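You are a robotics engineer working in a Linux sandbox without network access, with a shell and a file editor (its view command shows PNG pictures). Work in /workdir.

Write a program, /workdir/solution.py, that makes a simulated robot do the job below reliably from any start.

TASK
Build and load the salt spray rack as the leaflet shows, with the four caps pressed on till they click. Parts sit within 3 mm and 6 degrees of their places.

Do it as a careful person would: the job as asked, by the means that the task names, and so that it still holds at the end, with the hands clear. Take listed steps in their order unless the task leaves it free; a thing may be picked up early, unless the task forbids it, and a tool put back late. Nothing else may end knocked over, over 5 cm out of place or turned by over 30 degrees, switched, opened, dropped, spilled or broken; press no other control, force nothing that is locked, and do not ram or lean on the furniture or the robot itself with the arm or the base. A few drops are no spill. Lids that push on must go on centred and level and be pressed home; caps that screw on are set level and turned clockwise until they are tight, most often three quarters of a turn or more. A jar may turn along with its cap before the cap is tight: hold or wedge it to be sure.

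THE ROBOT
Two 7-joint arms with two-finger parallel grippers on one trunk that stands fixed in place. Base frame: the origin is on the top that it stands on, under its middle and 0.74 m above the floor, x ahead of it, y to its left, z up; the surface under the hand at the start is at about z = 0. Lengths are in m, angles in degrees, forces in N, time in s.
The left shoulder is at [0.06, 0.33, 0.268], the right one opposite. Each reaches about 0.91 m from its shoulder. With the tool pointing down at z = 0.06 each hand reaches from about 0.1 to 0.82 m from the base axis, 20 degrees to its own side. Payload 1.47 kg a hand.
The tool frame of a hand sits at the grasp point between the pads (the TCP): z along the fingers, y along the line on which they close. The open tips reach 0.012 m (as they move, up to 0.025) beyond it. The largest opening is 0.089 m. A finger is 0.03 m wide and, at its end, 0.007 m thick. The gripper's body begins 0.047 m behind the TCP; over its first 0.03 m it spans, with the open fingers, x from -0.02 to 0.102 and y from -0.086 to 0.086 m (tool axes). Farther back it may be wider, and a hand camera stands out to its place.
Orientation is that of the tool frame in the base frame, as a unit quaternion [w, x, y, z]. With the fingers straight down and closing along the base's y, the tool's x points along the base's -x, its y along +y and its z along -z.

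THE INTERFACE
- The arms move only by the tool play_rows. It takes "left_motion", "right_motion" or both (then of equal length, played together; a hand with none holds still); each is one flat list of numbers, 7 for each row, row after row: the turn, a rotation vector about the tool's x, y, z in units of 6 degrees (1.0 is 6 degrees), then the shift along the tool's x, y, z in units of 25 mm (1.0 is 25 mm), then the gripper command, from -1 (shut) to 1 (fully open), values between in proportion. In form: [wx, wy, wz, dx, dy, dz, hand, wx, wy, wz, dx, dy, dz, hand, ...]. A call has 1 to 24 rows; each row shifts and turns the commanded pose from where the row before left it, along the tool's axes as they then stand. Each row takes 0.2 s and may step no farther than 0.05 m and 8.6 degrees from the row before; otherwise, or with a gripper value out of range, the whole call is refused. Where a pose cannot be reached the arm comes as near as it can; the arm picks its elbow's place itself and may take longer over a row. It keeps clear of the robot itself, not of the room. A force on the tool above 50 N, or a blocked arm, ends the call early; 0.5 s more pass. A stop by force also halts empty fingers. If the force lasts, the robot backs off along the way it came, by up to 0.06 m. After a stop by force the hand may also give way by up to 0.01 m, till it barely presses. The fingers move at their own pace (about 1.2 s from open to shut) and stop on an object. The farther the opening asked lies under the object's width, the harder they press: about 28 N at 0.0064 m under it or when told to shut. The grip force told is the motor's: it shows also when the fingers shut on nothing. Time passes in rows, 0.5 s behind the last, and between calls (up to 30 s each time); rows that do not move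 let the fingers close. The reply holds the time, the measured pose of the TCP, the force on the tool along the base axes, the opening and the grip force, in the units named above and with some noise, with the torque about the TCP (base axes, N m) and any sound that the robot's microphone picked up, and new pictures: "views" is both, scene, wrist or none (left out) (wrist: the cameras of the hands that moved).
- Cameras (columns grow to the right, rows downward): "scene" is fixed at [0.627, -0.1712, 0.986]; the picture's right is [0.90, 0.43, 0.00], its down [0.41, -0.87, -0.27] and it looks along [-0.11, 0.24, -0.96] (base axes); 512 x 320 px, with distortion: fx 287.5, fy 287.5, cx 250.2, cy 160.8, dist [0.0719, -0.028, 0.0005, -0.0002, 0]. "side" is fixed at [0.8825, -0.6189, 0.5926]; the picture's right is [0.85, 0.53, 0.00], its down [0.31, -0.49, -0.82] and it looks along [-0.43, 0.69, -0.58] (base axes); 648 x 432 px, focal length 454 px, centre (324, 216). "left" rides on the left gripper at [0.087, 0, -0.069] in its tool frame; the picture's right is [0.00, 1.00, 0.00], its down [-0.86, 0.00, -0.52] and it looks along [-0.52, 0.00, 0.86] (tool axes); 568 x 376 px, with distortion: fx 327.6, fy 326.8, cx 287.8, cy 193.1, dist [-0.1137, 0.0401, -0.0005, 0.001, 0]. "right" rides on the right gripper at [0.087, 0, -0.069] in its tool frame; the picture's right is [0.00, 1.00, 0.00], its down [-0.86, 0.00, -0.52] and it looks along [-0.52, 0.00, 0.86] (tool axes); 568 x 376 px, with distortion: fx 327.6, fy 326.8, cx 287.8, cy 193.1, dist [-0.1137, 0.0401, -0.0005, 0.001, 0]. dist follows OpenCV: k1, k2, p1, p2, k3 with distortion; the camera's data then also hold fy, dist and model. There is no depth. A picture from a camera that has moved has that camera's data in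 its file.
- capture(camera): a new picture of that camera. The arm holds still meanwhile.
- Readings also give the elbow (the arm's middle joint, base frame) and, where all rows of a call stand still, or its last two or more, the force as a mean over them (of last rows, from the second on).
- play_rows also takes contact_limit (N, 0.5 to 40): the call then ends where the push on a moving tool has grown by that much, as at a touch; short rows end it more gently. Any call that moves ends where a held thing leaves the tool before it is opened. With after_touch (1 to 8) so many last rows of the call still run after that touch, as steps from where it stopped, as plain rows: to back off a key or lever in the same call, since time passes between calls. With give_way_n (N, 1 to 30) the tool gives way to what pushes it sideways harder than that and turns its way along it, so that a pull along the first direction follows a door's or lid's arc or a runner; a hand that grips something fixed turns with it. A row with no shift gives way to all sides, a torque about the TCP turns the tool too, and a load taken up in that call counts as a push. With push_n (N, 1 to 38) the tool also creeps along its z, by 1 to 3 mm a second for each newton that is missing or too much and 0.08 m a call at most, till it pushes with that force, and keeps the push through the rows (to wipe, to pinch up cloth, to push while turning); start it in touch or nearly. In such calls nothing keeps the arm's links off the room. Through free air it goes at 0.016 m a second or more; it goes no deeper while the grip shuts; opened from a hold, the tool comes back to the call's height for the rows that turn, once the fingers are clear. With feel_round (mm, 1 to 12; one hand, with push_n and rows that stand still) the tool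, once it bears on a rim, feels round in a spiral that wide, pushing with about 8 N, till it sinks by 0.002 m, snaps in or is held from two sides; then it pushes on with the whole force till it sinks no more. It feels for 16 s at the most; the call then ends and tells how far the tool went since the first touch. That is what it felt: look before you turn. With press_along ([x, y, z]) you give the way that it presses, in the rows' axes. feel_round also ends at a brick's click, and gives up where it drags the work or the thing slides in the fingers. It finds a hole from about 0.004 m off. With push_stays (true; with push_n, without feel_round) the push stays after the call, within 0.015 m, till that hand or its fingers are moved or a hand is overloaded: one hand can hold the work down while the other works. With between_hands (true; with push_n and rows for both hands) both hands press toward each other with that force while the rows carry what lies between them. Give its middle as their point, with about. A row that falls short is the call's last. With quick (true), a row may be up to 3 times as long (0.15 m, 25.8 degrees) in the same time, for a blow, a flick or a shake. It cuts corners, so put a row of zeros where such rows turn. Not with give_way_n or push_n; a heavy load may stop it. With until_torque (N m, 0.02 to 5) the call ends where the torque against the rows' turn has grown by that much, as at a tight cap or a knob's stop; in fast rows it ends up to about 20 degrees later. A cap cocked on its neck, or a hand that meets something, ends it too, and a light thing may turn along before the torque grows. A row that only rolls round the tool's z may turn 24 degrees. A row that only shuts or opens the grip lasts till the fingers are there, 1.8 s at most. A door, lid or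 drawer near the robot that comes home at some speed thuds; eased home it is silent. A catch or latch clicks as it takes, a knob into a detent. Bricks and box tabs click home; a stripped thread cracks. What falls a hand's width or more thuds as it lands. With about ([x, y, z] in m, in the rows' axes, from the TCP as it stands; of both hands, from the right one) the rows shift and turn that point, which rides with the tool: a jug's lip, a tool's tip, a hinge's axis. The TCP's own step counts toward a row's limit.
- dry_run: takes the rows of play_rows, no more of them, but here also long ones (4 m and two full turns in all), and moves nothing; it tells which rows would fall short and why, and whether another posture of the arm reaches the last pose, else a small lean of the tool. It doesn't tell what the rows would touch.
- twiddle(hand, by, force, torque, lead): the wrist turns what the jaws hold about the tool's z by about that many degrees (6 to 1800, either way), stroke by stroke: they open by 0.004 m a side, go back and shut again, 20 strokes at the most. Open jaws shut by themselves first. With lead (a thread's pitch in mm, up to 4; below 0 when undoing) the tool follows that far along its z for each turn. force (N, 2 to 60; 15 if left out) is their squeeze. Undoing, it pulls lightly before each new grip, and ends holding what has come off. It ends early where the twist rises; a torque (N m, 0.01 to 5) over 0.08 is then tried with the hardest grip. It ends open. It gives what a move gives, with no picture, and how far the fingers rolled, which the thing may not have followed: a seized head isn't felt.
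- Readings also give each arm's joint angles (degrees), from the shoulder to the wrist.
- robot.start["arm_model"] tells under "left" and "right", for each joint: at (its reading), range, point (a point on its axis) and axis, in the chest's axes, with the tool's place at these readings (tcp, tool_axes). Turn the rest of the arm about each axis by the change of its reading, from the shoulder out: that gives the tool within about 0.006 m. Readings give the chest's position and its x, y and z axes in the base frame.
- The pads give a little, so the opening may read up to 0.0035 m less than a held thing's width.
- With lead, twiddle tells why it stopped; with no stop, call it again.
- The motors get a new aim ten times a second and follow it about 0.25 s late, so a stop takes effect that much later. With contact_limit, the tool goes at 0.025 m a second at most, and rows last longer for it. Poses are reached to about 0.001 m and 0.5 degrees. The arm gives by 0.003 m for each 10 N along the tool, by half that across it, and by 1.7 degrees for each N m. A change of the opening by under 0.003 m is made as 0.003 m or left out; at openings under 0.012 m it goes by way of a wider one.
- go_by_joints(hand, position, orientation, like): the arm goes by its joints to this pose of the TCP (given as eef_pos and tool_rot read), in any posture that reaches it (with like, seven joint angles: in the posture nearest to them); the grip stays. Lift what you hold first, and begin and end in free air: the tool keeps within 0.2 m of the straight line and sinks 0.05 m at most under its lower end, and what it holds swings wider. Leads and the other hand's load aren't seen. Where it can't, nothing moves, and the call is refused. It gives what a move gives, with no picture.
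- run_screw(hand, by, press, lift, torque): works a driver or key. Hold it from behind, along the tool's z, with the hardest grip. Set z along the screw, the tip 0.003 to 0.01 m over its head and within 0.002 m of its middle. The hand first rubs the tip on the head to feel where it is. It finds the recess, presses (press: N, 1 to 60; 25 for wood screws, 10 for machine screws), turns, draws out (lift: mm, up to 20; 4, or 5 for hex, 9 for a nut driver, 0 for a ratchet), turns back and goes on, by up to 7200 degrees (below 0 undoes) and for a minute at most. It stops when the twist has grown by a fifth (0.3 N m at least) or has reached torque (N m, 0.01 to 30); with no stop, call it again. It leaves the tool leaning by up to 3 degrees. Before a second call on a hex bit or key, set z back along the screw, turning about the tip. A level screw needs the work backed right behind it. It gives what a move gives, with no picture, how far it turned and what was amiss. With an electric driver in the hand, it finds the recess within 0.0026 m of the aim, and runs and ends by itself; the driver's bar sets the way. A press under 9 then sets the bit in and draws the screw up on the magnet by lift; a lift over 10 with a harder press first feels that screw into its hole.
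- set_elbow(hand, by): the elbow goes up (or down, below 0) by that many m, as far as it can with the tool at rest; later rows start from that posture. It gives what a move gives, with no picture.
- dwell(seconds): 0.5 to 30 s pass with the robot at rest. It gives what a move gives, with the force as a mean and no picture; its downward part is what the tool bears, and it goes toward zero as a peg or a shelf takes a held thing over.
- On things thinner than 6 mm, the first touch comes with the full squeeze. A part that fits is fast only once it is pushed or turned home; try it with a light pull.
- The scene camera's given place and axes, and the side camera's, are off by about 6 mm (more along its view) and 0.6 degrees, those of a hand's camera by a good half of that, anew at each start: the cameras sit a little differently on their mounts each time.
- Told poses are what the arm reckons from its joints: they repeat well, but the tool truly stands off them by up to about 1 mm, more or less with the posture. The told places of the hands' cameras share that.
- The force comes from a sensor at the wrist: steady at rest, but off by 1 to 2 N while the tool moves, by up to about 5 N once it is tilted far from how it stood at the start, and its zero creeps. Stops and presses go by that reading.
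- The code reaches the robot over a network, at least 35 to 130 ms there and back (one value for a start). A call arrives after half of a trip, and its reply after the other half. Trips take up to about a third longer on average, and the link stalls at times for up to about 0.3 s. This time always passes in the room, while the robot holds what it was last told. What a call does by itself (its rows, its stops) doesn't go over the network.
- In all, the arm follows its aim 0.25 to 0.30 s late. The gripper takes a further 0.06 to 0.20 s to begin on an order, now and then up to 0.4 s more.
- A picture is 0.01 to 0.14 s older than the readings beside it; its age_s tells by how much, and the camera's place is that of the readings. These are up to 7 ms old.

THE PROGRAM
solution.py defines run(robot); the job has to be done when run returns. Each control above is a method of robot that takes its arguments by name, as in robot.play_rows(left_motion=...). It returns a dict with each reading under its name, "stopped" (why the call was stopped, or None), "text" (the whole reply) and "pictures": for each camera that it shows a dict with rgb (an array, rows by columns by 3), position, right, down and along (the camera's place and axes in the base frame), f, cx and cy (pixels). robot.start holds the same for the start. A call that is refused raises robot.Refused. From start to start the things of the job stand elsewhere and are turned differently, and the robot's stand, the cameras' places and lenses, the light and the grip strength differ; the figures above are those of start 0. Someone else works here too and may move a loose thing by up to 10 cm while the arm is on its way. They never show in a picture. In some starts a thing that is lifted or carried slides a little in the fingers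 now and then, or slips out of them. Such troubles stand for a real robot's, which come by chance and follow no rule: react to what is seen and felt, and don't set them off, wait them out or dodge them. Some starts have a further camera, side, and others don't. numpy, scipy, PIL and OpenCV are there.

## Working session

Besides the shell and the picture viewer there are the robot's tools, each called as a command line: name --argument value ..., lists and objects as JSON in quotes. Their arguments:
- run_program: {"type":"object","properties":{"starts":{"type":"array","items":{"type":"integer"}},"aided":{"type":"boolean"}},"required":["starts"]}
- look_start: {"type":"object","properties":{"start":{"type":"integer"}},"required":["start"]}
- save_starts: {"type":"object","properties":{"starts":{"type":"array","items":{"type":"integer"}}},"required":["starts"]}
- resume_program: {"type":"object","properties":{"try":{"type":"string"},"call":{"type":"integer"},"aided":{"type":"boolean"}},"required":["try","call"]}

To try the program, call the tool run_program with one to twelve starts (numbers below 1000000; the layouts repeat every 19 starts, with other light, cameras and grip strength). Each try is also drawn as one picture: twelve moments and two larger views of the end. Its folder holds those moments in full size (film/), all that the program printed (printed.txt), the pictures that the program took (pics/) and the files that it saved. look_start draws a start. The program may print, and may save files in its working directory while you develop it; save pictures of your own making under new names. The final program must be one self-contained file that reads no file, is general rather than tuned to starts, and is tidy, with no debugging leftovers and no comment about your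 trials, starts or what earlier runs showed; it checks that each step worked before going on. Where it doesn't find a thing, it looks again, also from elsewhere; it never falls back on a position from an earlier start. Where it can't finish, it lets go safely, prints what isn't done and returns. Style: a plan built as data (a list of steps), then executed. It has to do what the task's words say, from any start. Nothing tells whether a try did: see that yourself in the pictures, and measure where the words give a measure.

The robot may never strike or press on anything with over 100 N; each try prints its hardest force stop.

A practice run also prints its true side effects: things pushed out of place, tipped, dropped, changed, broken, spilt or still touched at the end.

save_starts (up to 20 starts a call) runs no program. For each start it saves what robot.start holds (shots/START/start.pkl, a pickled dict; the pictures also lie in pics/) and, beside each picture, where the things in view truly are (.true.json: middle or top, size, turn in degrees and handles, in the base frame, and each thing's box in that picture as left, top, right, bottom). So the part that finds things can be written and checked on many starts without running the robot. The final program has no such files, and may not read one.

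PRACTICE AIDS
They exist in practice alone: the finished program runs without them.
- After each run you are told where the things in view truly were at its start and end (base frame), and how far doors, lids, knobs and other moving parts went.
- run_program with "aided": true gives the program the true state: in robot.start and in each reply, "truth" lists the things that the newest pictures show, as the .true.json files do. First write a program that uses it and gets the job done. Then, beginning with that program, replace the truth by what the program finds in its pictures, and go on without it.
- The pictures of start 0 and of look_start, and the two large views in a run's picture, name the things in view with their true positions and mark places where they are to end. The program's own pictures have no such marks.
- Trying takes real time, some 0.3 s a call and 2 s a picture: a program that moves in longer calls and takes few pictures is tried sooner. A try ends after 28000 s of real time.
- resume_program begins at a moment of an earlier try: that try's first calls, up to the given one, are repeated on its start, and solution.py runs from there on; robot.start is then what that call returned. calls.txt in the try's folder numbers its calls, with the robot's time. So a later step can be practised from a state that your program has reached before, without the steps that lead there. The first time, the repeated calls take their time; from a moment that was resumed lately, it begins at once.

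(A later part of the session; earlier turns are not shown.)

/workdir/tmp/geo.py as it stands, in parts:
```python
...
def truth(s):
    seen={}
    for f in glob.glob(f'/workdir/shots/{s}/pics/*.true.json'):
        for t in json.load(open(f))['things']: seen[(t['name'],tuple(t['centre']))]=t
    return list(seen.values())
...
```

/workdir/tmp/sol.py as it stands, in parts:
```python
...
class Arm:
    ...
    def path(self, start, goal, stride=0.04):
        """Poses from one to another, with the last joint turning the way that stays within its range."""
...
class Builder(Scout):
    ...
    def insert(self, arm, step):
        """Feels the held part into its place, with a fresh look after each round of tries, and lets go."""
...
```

```bash
cd /workdir && awk '$1>=80 && $1<=330' runs/009_start58/log.txt | grep -v hone | sed 's/  */ /g; s/stopped in row.*/STOP/' | cut -c1-170 | head -230
```

```text
 95 adopt coupon[394.4 247.9 44.1] t0 s0.76
 95 > examine coupon[394.4 247.9 44.1] t0 s0.76
 101 < examine coupon[394.6 249.7 47. ] t0 s0.82
 101 > take coupon into the slot coupon[394.6 249.7 47. ] t0 s0.82
 105 track coupon [v105] d[ 0.4 1.4 -0.1] r[-0. 0.1 0.1] s0.85
 110 . l [394.9 252.2 81.4] F [0.5, 0.1, -0.5] w 0.0187 
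 112 close_on True left top/0 w2.7 F24.8 off[ 0.1 -0.2 -0.2] tw77
 113 track coupon [v113] d[ 0.2 -0.2 -0. ] r[ 0. -0. -0.] s0.83
 114 < take left 
 114 > insert left coupon into the slot
 119 > aim left coupon into the slot
 120 track coupon [v120] d[-0. 0. -0.8] r[-0.1 -0.1 0. ] s0.89
 120 carry_rack base[439.6 -47.3 22.8] t0 s0.55 by [-0.4 3. 0. ] yaw -0.04
 120 < aim True 
 120 > feel_in left coupon into the slot P[0. 0. 0.] [0, 0]
 123 . l [439.6 -48. 119. ] F [0.3, 0.5, 0.0] w 0.0027 STOP
 124 < feel_in False 
 128 > aim left coupon into the slot
 129 track coupon [v129] d[ 0.2 -0.1 -0.5] r[ 0.1 0. -0. ] s0.92
 129 carry_rack base[439.6 -47.1 22.8] t0 s0.55 by [0. 0.2 0. ] yaw 0.04
 129 < aim True 
 129 > feel_in left coupon into the slot P[0. 0. 0.] [0, 0]
 134 . l [440. -47.6 119. ] F [0.6, -0.3, 0.0] w 0.0027 STOP
 135 < feel_in False 
 135 > feel_in left coupon into the slot P[0. 0. 0.] [0, -0.0012]
 140 . l [440.3 -48.3 118.5] F [0.6, 0.6, 0.1] w 0.0027 STOP
 141 < feel_in False 
 141 > feel_in left coupon into the slot P[0. 0. 0.] [0, 0.0012]
 146 . l [439.5 -46.8 118.5] F [0.1, 0.4, 0.2] w 0.0027 STOP
 147 < feel_in False 
 147 > feel_in left coupon into the slot P[0. 0. 0.] [0, -0.0024]
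 152 . l [439.7 -49.7 118. ] F [0.1, 0.2, 0.3] w 0.0027 STOP
 153 < feel_in False 
 153 > feel_in left coupon into the slot P[0. 0. 0.] [0, 0.0024]
 158 . l [439.8 -45.2 118.1] F [0.2, -0.4, 0.4] w 0.0027 STOP
 159 < feel_in False 
 163 > aim left coupon into the slot
 164 track coupon [v164] d[ 0.9 -0.1 1.6] r[-0. 0.8 -0. ] s0.90
 164 carry_rack base[439.4 -46.9 22.8] t0 s0.55 by [-0.3 0.2 0. ] yaw 0.12
 164 < aim True 
 164 > feel_in left coupon into the slot P[0. 0. 0.] [0, 0]
 166 . l [440. -48.1 124.2] F [0.1, 0.3, 0.3] w 0.0027 STOP
 167 < feel_in False 
 167 > feel_in left coupon into the slot P[0. 0. 0.] [0, -0.0036]
 170 . l [440.1 -50.9 110.1] F [0.8, 0.5, 0.3] w 0.0027 STOP
 170 < feel_in True 
 172 > verify coupon into the slot []
 172 sight coupon into the slot [] coupon[439.3 -46.8 69.8] t0 s0.00 off [ 0. -0. 0.]
 178 sight coupon into the slot [v175, v178] coupon[439.8 -49.6 72.4] t0 s0.73 off [ 0.5 -2.8 2.6]
 178 > attempt near right post into the base
 178 > examine post[ 404.6 -295.1 57.5] t0 s0.78
 186 < examine post[ 404.8 -295.3 57.9] t0 s0.93
 186 > take near right post into the base post[ 404.8 -295.3 57.9] t0 s0.93
 190 track post [v190] d[-0.1 0.3 0.1] r[ 0. -0.1 0.4] s0.80
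 192 . r [ 404.9 -295.7 87.7] F [0.2, -0.3, -0.2] w 0.0384 
 194 close_on True right top/0 w22.1 F27.6 off[0. 0.3 0.3] tw55
 195 track post [v195] d[-0.6 0.3 -0.1] r[-0.2 -0.1 -0. ] s0.63
 196 < take right 
 196 > insert right near right post into the base
 200 > aim right near right post into the base
 201 track post [v201] d[ 0.4 0.1 -0.8] r[-0.1 -0.5 -0. ] s0.86
 201 carry_rack base[440.1 -50.3 22.8] t0 s0.55 by [ 0.8 -3.3 -0. ] yaw 0.11
 201 < aim True 
 201 > feel_in right near right post into the base P[0. 0. 0.] [0, 0]
 206 . r [ 395.2 -144.7 109.9] F [0.0, -0.3, 0.0] w 0.0221 STOP
 207 < feel_in False 
 211 > aim right near right post into the base
 212 track post [v212] d[ 0.5 -0.1 -0.6] r[-0. -0.6 -0. ] s0.85
 212 carry_rack base[440. -50.4 22.8] t0 s0.55 by [-0.1 -0.1 0. ] yaw 0.11
 212 < aim True 
 212 > feel_in right near right post into the base P[0. 0. 0.] [0, 0]
 217 . r [ 394.7 -144.2 98.1] F [-0.7, -0.3, 0.4] w 0.0221 STOP
 217 < feel_in True 
 220 > verify near right post into the base [v220]
 220 sight near right post into the base [v220] post[ 395. -145.2 69. ] t0 s0.87 off [-0.2 0.1 0. ]
 220 > attempt near left post into the base
 220 > examine post[ 404.5 -230.5 58.3] t0 s0.78
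 226 < examine post[ 404.9 -230.1 58. ] t0 s0.89
 226 > take near left post into the base post[ 404.9 -230.1 58. ] t0 s0.89
 230 track post [v230] d[-0.1 -0.3 0.1] r[ 0. -0. 1.4] s0.94
 235 . r [ 404.3 -231. 87.2] F [-0.2, -0.4, 0.3] w 0.0384 
 237 close_on True right top/0 w21.8 F28.2 off[-0.1 -0.1 -0.3] tw46
 238 track post [v238] d[-0.9 -0. -0.1] r[-0. -0.4 -0. ] s0.87
 239 < take right 
 239 > insert right near left post into the base
 243 > aim right near left post into the base
 244 track post [v244] d[0. 0.3 0.3] r[ 0.4 -0.3 -0. ] s0.87
 244 carry_rack base[440.1 -50.1 22.8] t0 s0.55 by [0.1 0.2 0. ] yaw 0.11
 244 < aim True 
 244 > feel_in right near left post into the base P[0. 0. 0.] [0, 0]
 249 . r [394.2 44.9 98.1] F [-0.7, -0.5, 0.5] w 0.0218 STOP
 249 < feel_in True 
 252 > verify near left post into the base [v252]
 252 sight near left post into the base [v252] post[395.1 44.7 68.6] t0 s0.88 off [ 0.2 -0.2 0. ]
 252 > attempt far right post into the base
 252 > examine post[ 474.5 -295.1 57.2] t0 s0.76
 258 < examine post[ 474.6 -295.1 57.3] t0 s0.92
 258 > take far right post into the base post[ 474.6 -295.1 57.3] t0 s0.92
 262 track post [v262] d[-0.1 0.1 0.2] r[-0. -0. 1.2] s0.87
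 267 . r [ 473.9 -295.3 87.5] F [-0.3, -0.3, 0.5] w 0.0377 
 269 close_on True right top/0 w21.8 F27.5 off[-0.1 -0.6 0.2] tw58
 270 track post [v270] d[-1.1 0.2 -0.4] r[0.7 0.9 0. ] s0.48
 271 < take right 
 271 > insert right far right post into the base
 275 > aim right far right post into the base
 276 track post [v276] d[ 0.8 -0.3 -0.9] r[ 0. -0.8 -0. ] s0.84
 276 carry_rack base[439.9 -50.9 22.8] t0 s0.55 by [-0.3 -0.8 -0. ] yaw 0.11
 276 < aim True 
 276 > feel_in right far right post into the base P[0. 0. 0.] [0, 0]
 281 . r [ 485.3 -145.2 98. ] F [-0.8, -0.4, 0.8] w 0.0218 STOP
 281 < feel_in True 
 284 > verify far right post into the base [v284]
 284 sight far right post into the base [v284] post[ 485.2 -145.8 69. ] t0 s0.90 off [ 0.2 -0.2 -0.1]
 284 > attempt far left post into the base
 284 > examine post[ 474.5 -230.2 55.5] t0 s0.74
 290 < examine post[ 474.8 -230.3 57.8] t0 s0.92
 290 > take far left post into the base post[ 474.8 -230.3 57.8] t0 s0.92
 294 track post [v294] d[ 0. -0. 0.3] r[ 0.1 -0.1 1.5] s0.96
 299 . r [ 474.3 -230. 88.5] F [-0.4, -0.6, 0.4] w 0.0381 
 301 close_on True right top/0 w22.1 F27.8 off[0.2 0.5 0.6] tw-16
 302 track post [v302] d[ 0.3 0.4 -0.2] r[-0.2 -0.3 -0. ] s0.55
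 303 < take right 
 303 > insert right far left post into the base
 307 > aim right far left post into the base
 308 track post [v308] d[-0.2 -0.1 -0.1] r[-0.1 -0.7 -0. ] s0.78
 308 carry_rack base[440.2 -50.3 22.8] t0 s0.55 by [0.3 0.6 0. ] yaw 0.11
 308 < aim True 
 308 > feel_in right far left post into the base P[0. 0. 0.] [0, 0]
 313 . r [484.7 44.2 99.1] F [-0.4, -0.4, 0.5] w 0.0218 STOP
 313 < feel_in True 
 316 > verify far left post into the base [v316]
 316 sight far left post into the base [v316] post[485.1 44.7 68.7] t0 s0.93 off [ 0.1 -0.3 0.1]
 316 > attempt near rail onto its posts
 316 > examine rail[552.9 -50.5 23.8] t0 s0.89
 322 < examine rail[552.7 -50.5 23.6] t0 s0.99
 322 > take near rail onto its posts rail[552.7 -50.5 23.6] t0 s0.99
 327 track rail [v327] d[0.2 0.3 0.2] r[-0.1 0. 0. ] s0.92
```

```bash
cd /workdir && for r in 58 63; do echo == $r; grep -A14 '> feel_in.*cap' runs/009_start$r/log.txt | grep -v hone | sed 's/  */ /g; s/stopped in row.*/STOP/' | cut -c1-130 | head -64; done
```

```text
== 58
 449 > feel_in right near right cap pressed on P[0. 0. 0.] [0, 0]
 454 . r [ 396.2 -145.7 145.9] F [-0.6, -0.3, -0.1] w 0.0218 STOP
 454 > press right P[ 396.6 -145.8 137.3]
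 456 . r [ 397.9 -145.2 145.4] F [-2.3, -0.9, 9.6] w 0.0218 
 459 . r [ 397.8 -144.9 137. ] F [-1.0, -0.9, 9.5] w 0.0218 
 460 . r [ 398.1 -145.2 136.7] F [-1.0, -1.4, 14.5] w 0.0218 
 461 . r [ 396.6 -145.2 135.5] F [-1.4, -0.9, 17.9] w 0.0218 snap 
 462 < press True 
 462 < feel_in True 
 465 > verify near right cap pressed on [v465]
 465 sight near right cap pressed on [v465] cap[ 395. -145.9 113.7] t0 s0.85 off [-0.8 -0.1 0. ]
 465 > attempt near left cap pressed on
 465 > examine cap[ 481.6 -383.8 19.1] t0 s0.93
 474 < examine cap[ 481.6 -383.2 19.2] t0 s1.00
--
 490 > feel_in right near left cap pressed on P[0. 0. 0.] [0, 0]
 495 . r [394.2 46. 148.8] F [-0.4, -0.7, 0.1] w 0.0218 STOP
 495 > press right P[394.6 46. 139.5]
 500 . r [395.1 47.1 139.9] F [-1.5, -1.2, 10.0] w 0.0218 
 501 . r [395.6 47.3 139.3] F [-1.6, -1.4, 14.4] w 0.0218 
 502 . r [395.4 46.2 139.2] F [-1.9, -1.9, 17.8] w 0.0218 
 503 . r [395.5 46.2 139. ] F [-1.7, -2.3, 22.5] w 0.0218 
 504 . r [395.2 45.8 136. ] F [-0.5, -3.0, 22.1] w 0.0218 snap 
 505 < press True 
 505 < feel_in True 
 508 > verify near left cap pressed on [v508]
 508 sight near left cap pressed on [v508] cap[395.4 44.8 113. ] t0 s1.00 off [ 0.2 -0.7 0.1]
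 508 > attempt far right cap pressed on
 508 > examine cap[ 573.7 -280.9 19.3] t0 s0.93
--
 535 > feel_in right far right cap pressed on P[0. 0. 0.] [0, 0]
 540 . r [ 488.1 -145.5 147.4] F [-0.9, -0.3, 0.8] w 0.0218 STOP
 540 > press right P[ 487.2 -145.4 137. ]
 545 . r [ 488.8 -144.9 137.6] F [-1.4, -1.2, 9.3] w 0.0218 
 546 . r [ 487.5 -144.9 137.4] F [-1.3, -1.1, 11.9] w 0.0218 
 547 . r [ 488.7 -145.1 136.7] F [-1.7, -1.6, 16.6] w 0.0218 snap 
 548 < press True 
 548 < feel_in True 
 551 > verify far right cap pressed on [v551]
 551 sight far right cap pressed on [v551] cap[ 485.2 -145.5 113.6] t0 s0.94 off [-0.5 -0.2 -0.1]
 551 > attempt far left cap pressed on
 551 > examine cap[ 676. -314.8 9.2] t0 s0.96
 560 < examine cap[ 675.9 -313.8 9.2] t180 s0.99
 560 > take far left cap pressed on cap[ 675.9 -313.8 9.2] t180 s0.99
--
 725 > feel_in left far left cap pressed on P[0. 0. 0.] [0, 0]
 730 . l [486.1 46.2 148.6] F [-0.2, -0.1, -0.8] w 0.0218 STOP
 730 > press left P[486.4 46.8 138.7]
 732 . l [487.5 46.8 147.8] F [-1.2, 0.1, 6.7] w 0.0218 
 735 . l [487.3 46. 138.9] F [-0.6, 1.1, 6.9] w 0.0218 
 736 . l [487.6 46.1 138.6] F [-0.9, 0.7, 10.9] w 0.0218 
 737 . l [486.7 45.9 138. ] F [-0.5, -0.7, 14.2] w 0.0218 
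 738 . l [487.2 45.8 137.6] F [-0.9, -0.7, 17.8] w 0.0218 
 739 . l [487.8 45.8 137.2] F [-1.6, -0.3, 22.4] w 0.0218 
 740 . l [485.9 45.8 134.7] F [-1.6, -1.2, 22.6] w 0.0218 snap 
 741 < press True 
 741 < feel_in True 
 744 > verify far left cap pressed on [v744]
 744 sight far left cap pressed on [v744] cap[483.6 44.3 113.2] t0 s1.00 off [-0.7 -0.7 0.2]
== 63
 430 > feel_in right near right cap pressed on P[0. 0. 0.] [0, 0]
 435 . r [396.2 -95.1 137.5] F [-0.8, -0.4, 1.5] w 0.0215 STOP
 435 > press right P[396.1 -95.2 135.7]
 437 . r [396.7 -94.2 137.3] F [-0.8, -1.0, 10.5] w 0.0215 
 438 . r [396.9 -94.4 137.2] F [-1.5, -0.7, 15.5] w 0.0215 
 439 . r [397.6 -94. 136.9] F [-1.9, -0.8, 20.2] w 0.0215 
 440 . r [396.5 -94.6 135.7] F [-1.8, 0.0, 22.4] w 0.0215 
 441 . r [396.9 -95.1 133.6] F [-1.7, 0.7, 22.5] w 0.0215 
 442 . r [396.1 -95.4 130.9] F [-1.0, 1.2, 23.5] w 0.0215 snap 
 443 < press True 
 443 < feel_in True 
 446 > verify near right cap pressed on [v446]
 446 sight near right cap pressed on [v446] cap[395.6 -94.3 111.7] t0 s1.00 off [-0.1 -0.1 -0.1]
 446 > attempt near left cap pressed on
--
 473 > feel_in right near left cap pressed on P[0. 0. 0.] [0, 0]
 478 . r [394.3 98.9 146.7] F [-0.3, -0.4, 0.1] w 0.0215 STOP
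 478 > press right P[394.5 98.3 136.5]
 480 . r [395.3 99.4 146.8] F [-1.3, -1.4, 9.9] w 0.0215 
 481 . r [394.7 99.3 146. ] F [-1.0, -0.1, 12.3] w 0.0215 
 482 . r [394.4 98.6 143.2] F [-0.7, 0.6, 10.9] w 0.0215 
 484 . r [394.6 98.1 134.2] F [-0.4, -1.3, 8.5] w 0.0215 
 485 . r [394.7 98.9 133.9] F [-1.3, -2.4, 13.2] w 0.0215 
 486 . r [395.3 98.8 132.1] F [-2.2, -3.4, 16.0] w 0.0215 snap 
 487 < press True 
 487 < feel_in True 
 490 > verify near left cap pressed on [v490]
 490 sight near left cap pressed on [v490] cap[394.8 95.5 112. ] t0 s1.00 off [-0.2 -1.1 0.1]
 490 > attempt far right cap pressed on
--
 517 > feel_in right far right cap pressed on P[0. 0. 0.] [0, 0]
 521 . r [488.3 -96.7 146.8] F [-0.4, -0.3, 0.0] w 0.0215 STOP
 521 > press right P[487.6 -96.7 136.9]
 523 . r [488.5 -96.2 147.1] F [-1.3, -1.1, 9.4] w 0.0215 
 524 . r [488.6 -96. 145.8] F [-0.9, -1.5, 10.8] w 0.0215 
 525 . r [488.1 -96.9 143.2] F [0.4, -1.0, 10.9] w 0.0215 
 526 . r [487.5 -96.5 139. ] F [0.3, -0.9, 9.9] w 0.0215 
 527 . r [487.8 -96.6 139. ] F [-0.5, -1.2, 13.8] w 0.0215 
 528 . r [488.8 -96.8 139.2] F [-1.6, -1.8, 19.1] w 0.0215 
 529 . r [488.8 -96.2 139. ] F [-1.6, -2.3, 23.6] w 0.0215 
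 530 . r [487.9 -96.1 138.2] F [-1.4, -2.0, 26.2] w 0.0215 
 531 . r [487.7 -96.1 136.5] F [-1.6, -2.0, 28.1] w 0.0215 
 532 . r [487. -95.6 130.8] F [-0.6, -0.7, 6.8] w 0.0215 STOP
 533 < press False 
```

```bash
cd /workdir && cat runs/009_start63/printed.txt | head; sed -n 1,12p runs/009_start63/calls.txt | cut -c1-200; grep -n -i "force\|50" runs/009_start63/calls.txt | head -5 | cut -c1-250
```

```text
Not done (the cap left the fingers): far left cap pressed on; black bolt into the near rail; yellow bolt into the near rail; yellow bolt into the far rail; black bolt into the far rail
calls 884 pics 145 t 1074.0 real 1827 ['382:the cap left the fingers', '561:the fingers did not get hold of the cap', '587:the fingers did not get hold of the cap', '610:the fingers did not get hold of the cap', '709:the cap left the fingers']
1 0.1 s dry_run
2 5.5 s play_rows
3 7.1 s play_rows
4 7.2 s dry_run
5 12.5 s play_rows
6 13.5 s play_rows
7 13.6 s capture
8 13.7 s dry_run
9 16.0 s play_rows
10 16.1 s capture
11 16.2 s dry_run
12 19.4 s play_rows
50:50 77.5 s dry_run
79:79 150.4 s play_rows
150:150 233.9 s play_rows
163:163 250.4 s play_rows
250:250 332.7 s capture
```

```bash
cd /workdir && awk '$1>=533 && $1<=800' runs/009_start63/log.txt | grep -v hone | sed 's/  */ /g; s/stopped in row.*/STOP/' | cut -c1-130 | head -130
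```

```text
 533 < press False 
 533 < feel_in True 
 536 > verify far right cap pressed on [v536]
 536 sight far right cap pressed on [v536] cap[484.6 -93.7 111.9] t0 s1.00 off [-1.3 0.9 0.2]
 536 > attempt far left cap pressed on
 536 > examine cap[ 367. -166.4 20.2] t90 s0.70
 550 track cap [v540, v545, v550] d[-0.1 -0.2 0.1] r[-3.7 -4. -0.1] s0.95
 550 < examine cap[ 366.6 -166.8 21.1] t87 s0.89
 550 > take far left cap pressed on cap[ 366.6 -166.8 21.1] t87 s0.89
 555 track cap [v555] d[ 0. -0.4 -0.1] r[ 0. -0. -0.1] s0.96
 560 . r [ 352.4 -175.4 47.6] F [-0.3, -0.5, 0.0] w 0.0383 STOP
 561 !! take the fingers did not get hold of the cap
 561 > mend the fingers did not get hold of the cap
 561 > attempt far left cap pressed on
 561 > examine cap[ 366.6 -167.2 21.1] t87 s0.89
 571 track cap [v566, v571] d[0.1 0.5 0.6] r[-2. -2.2 -1.5] s0.89
 576 track cap [v566, v571, v576] d[ 0. -0.1 -0.1] r[-1.7 -0.9 0.4] s0.94
 576 < examine cap[ 366.8 -166.9 21.6] t85 s0.89
 576 > take far left cap pressed on cap[ 366.8 -166.9 21.6] t85 s0.89
 581 track cap [v581] d[-0.2 -0.1 -0. ] r[ 0. -0. 0.5] s1.00
 586 . r [ 354.4 -172.9 46.7] F [-0.3, -0.4, -0.2] w 0.0383 STOP
 587 !! take the fingers did not get hold of the cap
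 587 > mend the fingers did not get hold of the cap
 587 > attempt far left cap pressed on
 587 > examine cap[ 366.6 -166.9 21.6] t85 s0.89
 602 track cap [v592, v597, v602] d[ 0. -0.3 0.8] r[ 1.2 -3.4 0.3] s0.94
 602 < examine cap[ 366.8 -166.9 21.8] t86 s0.80
 602 > take far left cap pressed on cap[ 366.8 -166.9 21.8] t86 s0.80
 607 track cap [v607] d[-0.2 0. -0. ] r[ 0. -0. 1.] s1.00
 609 . r [ 354.1 -171.4 46. ] F [-0.3, -0.9, 0.0] w 0.0383 STOP
 610 !! take the fingers did not get hold of the cap
 610 > mend the fingers did not get hold of the cap
 610 > attempt far left cap pressed on
 610 > examine cap[ 366.6 -166.9 21.8] t86 s0.80
 620 track cap [v615, v620] d[ 0.1 0.1 -0. ] r[ 0.8 -0.9 -0.8] s0.90
 625 track cap [v615, v620, v625] d[-0.1 -0.1 0.2] r[ 0.5 -0.2 0.5] s0.92
 625 < examine cap[ 366.6 -166.8 22. ] t85 s0.90
 625 > take far left cap pressed on cap[ 366.6 -166.8 22. ] t85 s0.90
 630 track cap [v630] d[ 0.2 0.5 -0.1] r[-0. 0. 1.6] s0.96
 635 . r [ 366.2 -167.3 40.1] F [1.0, -1.1, 1.3] w 0.0331 
 637 close_on True right spare/0 w17.1 F27.9 off[ 0.4 -0.6 -0.6] tw-82
 638 track cap [v638] d[-0.3 -0. 0.2] r[ 0. 0. -0.] s0.93
 639 < take right 
 639 > set_down right
 644 . r [555.7 1.6 39.1] F [-0.8, -1.0, 0.8] w 0.0171 STOP
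 646 > attempt far left cap pressed on
 646 > examine cap[555.8 0. 21.9] t85 s0.00
 661 track cap [v651, v656, v661] d[0.2 0. 0.2] r[-3. 0.1 -0.4] s0.95
 661 < examine cap[554.9 0.8 20.6] t87 s0.98
 661 > take far left cap pressed on cap[554.9 0.8 20.6] t87 s0.98
 665 track cap [v665] d[-0.4 -0.1 -0. ] r[ 0. -0. 0.7] s0.97
 670 . r [554.1 1.4 38.6] F [-0.3, -1.0, 0.1] w 0.0331 
 672 close_on True right spare/0 w16.8 F27.7 off[ 0.4 -0.4 0.2] tw44
 673 track cap [v673] d[-0.2 0. 0. ] r[ 0. 0. -0.] s0.90
 674 < take right 
 674 > set_down right
 679 . r [554.5 0.3 38.4] F [-1.0, -1.5, 1.0] w 0.0168 STOP
 681 > attempt far left cap pressed on
 681 > examine cap[554.7 -0.8 20.5] t87 s0.00
 696 track cap [v686, v691, v696] d[0.1 0. 0.2] r[-3.1 0.4 0. ] s0.97
 696 < examine cap[555.7 -0.6 20.8] t86 s0.99
 696 > take far left cap pressed on cap[555.7 -0.6 20.8] t86 s0.99
 700 track cap [v700] d[-0.2 0.1 -0. ] r[0. 0. 0.2] s1.00
 703 . r [556. 0.6 37.6] F [-0.5, -0.7, -0.1] w 0.0331 
 705 close_on True right spare/0 w16.8 F27.9 off[-0.4 0.1 -0.6] tw44
 706 track cap [v706] d[ 0.1 -0. 0. ] r[ 0. 0. -0.] s0.87
 707 < take right 
 707 > set_down right
 709 . r [556.1 1. 158.2] F [0.2, -1.3, -0.2] w 0.0 thud STOP
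 709 !! set_down the cap left the fingers
 709 > mend the cap left the fingers
 710 > hunt cap [555.7 -0.1 141.1]
 721 adopt cap[560.4 -3.6 20.6] t90 s0.95
 721 > inspect
 732 > verify coupon into the slot [v724, v727, v732]
 732 sight coupon into the slot [v724, v727, v732] coupon[439.7 2.3 69. ] t0 s0.93 off [-1.1 1.9 0.7]
 732 > verify near rail onto its posts [v724, v727, v732]
 732 sight near rail onto its posts [v724, v727, v732] rail[394.2 1.4 99.8] t1 s0.94 off [-1.7 0.9 1.4]
 732 > verify far rail onto its posts [v724, v727, v732]
 732 sight far rail onto its posts [v724, v727, v732] rail[484.6 1.1 99.1] t1 s0.88 off [-1.4 0.7 0.8]
 732 > verify near right cap pressed on [v724, v727, v732]
 732 sight near right cap pressed on [v724, v727, v732] cap[395. -93.3 112.3] t1 s0.99 off [-1. 1.3 0.5]
 732 > verify near left cap pressed on [v724, v727, v732]
 732 sight near left cap pressed on [v724, v727, v732] cap[394.5 95.7 113.4] t1 s0.93 off [-1.4 0.3 1.5]
 732 > verify far right cap pressed on [v724, v727, v732]
 732 sight far right cap pressed on [v724, v727, v732] cap[484.3 -93.5 113.7] t0 s0.99 off [-1.6 1.1 2. ]
 738 sight far right cap pressed on [v735, v738] cap[485. -94.3 113. ] t0 s1.00 off [-1. 0.3 1.3]
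 738 > attempt far left cap pressed on
 738 > examine cap[560.4 -3.6 20.6] t90 s0.95
 752 track cap [v742, v747, v752] d[ 0.2 -0.1 0.1] r[-3.3 0.3 0.3] s0.97
 752 < examine cap[560.7 -4.4 20.5] t86 s0.96
 752 > take far left cap pressed on cap[560.7 -4.4 20.5] t86 s0.96
 756 track cap [v756] d[-0.5 -0.2 0. ] r[ 0. -0. 0.9] s0.97
 761 . r [560.7 -3.1 38.4] F [0.2, -0.7, -0.2] w 0.0328 
 763 close_on True right spare/0 w16.8 F27.9 off[0.1 0.3 0.4] tw42
 764 track cap [v764] d[ 0.1 -0. 0. ] r[ 0. 0. -0.] s0.93
 765 < take right 
 765 > set_down right
 770 . r [555.5 0.8 38.3] F [-0.9, -1.0, 1.2] w 0.0168 STOP
 772 > attempt far left cap pressed on
 772 > examine cap[555.5 -0.3 20.3] t87 s0.00
 787 track cap [v777, v782, v787] d[ 0.1 -0.4 0.2] r[-3.6 1.3 0.8] s0.97
 787 < examine cap[555.8 -0. 20.7] t86 s0.92
 787 > take far left cap pressed on cap[555.8 -0. 20.7] t86 s0.92
 791 track cap [v791] d[-0.5 -0.2 -0. ] r[ 0. -0. 0.6] s0.94
 796 . r [554.7 0.3 37.8] F [-0.3, -1.1, -0.2] w 0.0331 
 798 close_on True right spare/0 w17.1 F27.5 off[ 0.8 -0.6 0. ] tw41
 799 track cap [v799] d[ 0. -0. 0.] r[ 0. 0. -0.] s0.92
 800 < take right 
 800 > set_down right
```

View /workdir/start0/pics/000_side.png

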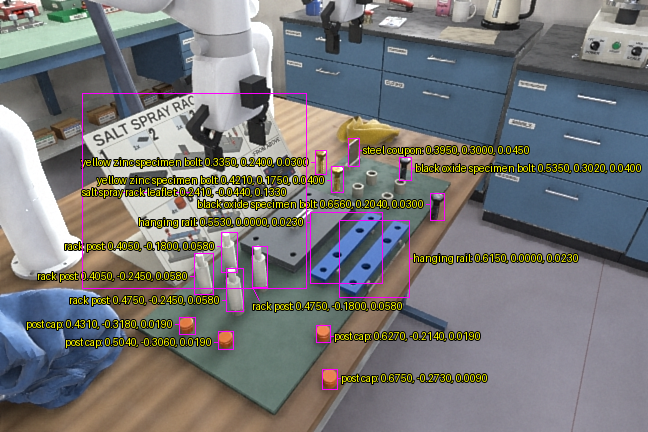

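```bash
cd /workdir && for r in 008_start57 009_start57 009_start58 009_start59 009_start63; do echo == $r; grep -B7 -A6 '!! .*left the fingers' runs/$r/log.txt | grep -v hone | grep 'close_on\|thud\|left the\|adopt\|STOP\|stopped\|insert' | sed 's/  */ /g; s/stopped in row/STOP/' | cut -c1-150; done
```

```text
== 008_start57
== 009_start57
== 009_start58
 366 close_on True right top/0 w34.0 F27.7 off[ 0.8 -0.3 -0.1] tw-63
 368 > insert right far rail onto its posts
 370 . r [615. -50.4 154.7] F [-0.3, -0.6, -0.2] w 0.0014 STOP 3 (right hand): the held thing left
 370 !! insert the rail left the fingers
 370 > mend the rail left the fingers
 380 adopt rail[613.4 -50.6 23.3] t0 s0.96
 622 close_on True left top/0 w21.8 F28.0 off[ 0.1 -0.2 0.4] tw-37
 624 > insert left far left cap pressed on
 626 . l [540. 0.8 163. ] F [0.0, 0.3, -0.3] w 0.0 thud STOP 3 (left hand): the held thing left 
 626 !! insert the cap left the fingers
 626 > mend the cap left the fingers
 637 adopt cap[563.4 1.8 19.5] t0 s0.92
== 009_start59
== 009_start63
 377 close_on True right top/0 w21.5 F28.4 off[ 0.8 0.3 -0.8] tw55
 379 > insert right near right cap pressed on
 382 . r [ 391.7 -132.2 178.6] F [-0.4, -0.4, -0.2] w 0.0 thud STOP 9 (right hand): the held thing left
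 382 !! insert the cap left the fingers
 382 > mend the cap left the fingers
 393 adopt cap[ 597.6 -255.5 17.3] t0 s1.00 | cap[ 602.7 -313.8 17.2] t0 s0.99 | cap[ 671.9 -121.1 7.6] t0 s0.92 | cap[ 367. -166.4 20.2] t90 s0.70
 705 close_on True right spare/0 w16.8 F27.9 off[-0.4 0.1 -0.6] tw44
 709 . r [556.1 1. 158.2] F [0.2, -1.3, -0.2] w 0.0 thud STOP 3 (right hand): the held thing left
 709 !! set_down the cap left the fingers
 709 > mend the cap left the fingers
 721 adopt cap[560.4 -3.6 20.6] t90 s0.95
```

```bash
cd /workdir && sed -n '376,384p;706,711p' runs/009_start63/calls.txt; python3 -c "
import sys; sys.path.insert(0,'tmp')
from geo import *
for t in truth(0): print(t['name'], np.round(t['centre'],3), t.get('size'))
"
```

```text
376 464.1 s play_rows
377 464.9 s play_rows
378 464.9 s capture
379 466.2 s play_rows
380 466.4 s dry_run
381 467.6 s play_rows
382 469.6 s play_rows
383 471.0 s play_rows
384 471.4 s dry_run
706 841.0 s capture
707 842.2 s play_rows
708 842.9 s dry_run
709 844.3 s play_rows
710 845.7 s play_rows
711 846.0 s dry_run
steel coupon [0.395 0.3   0.045] [0.05, 0.003, 0.07]
rack post [ 0.405 -0.18   0.058] [0.022, 0.022, 0.096]
rack post [ 0.405 -0.245  0.058] [0.022, 0.022, 0.096]
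rack post [ 0.475 -0.18   0.058] [0.022, 0.022, 0.096]
rack post [ 0.475 -0.245  0.058] [0.022, 0.022, 0.096]
hanging rail [0.553 0.    0.023] [0.23, 0.034, 0.01]
yellow zinc specimen bolt [0.421 0.175 0.04 ] [0.024, 0.028, 0.06]
black oxide specimen bolt [0.656 0.204 0.03 ] [0.024, 0.028, 0.06]
hanging rail [0.615 0.    0.023] [0.23, 0.034, 0.01]
yellow zinc specimen bolt [0.335 0.24  0.03 ] [0.024, 0.028, 0.06]
black oxide specimen bolt [0.535 0.302 0.04 ] [0.024, 0.028, 0.06]
post cap [ 0.675 -0.273  0.009] [0.022, 0.022, 0.017]
post cap [ 0.627 -0.214  0.019] [0.022, 0.022, 0.017]
post cap [ 0.431 -0.318  0.019] [0.022, 0.022, 0.017]
post cap [ 0.504 -0.306  0.019] [0.022, 0.022, 0.017]
salt spray rack leaflet [ 0.241 -0.044  0.133] [0.42, 0.193, 0.265]
```

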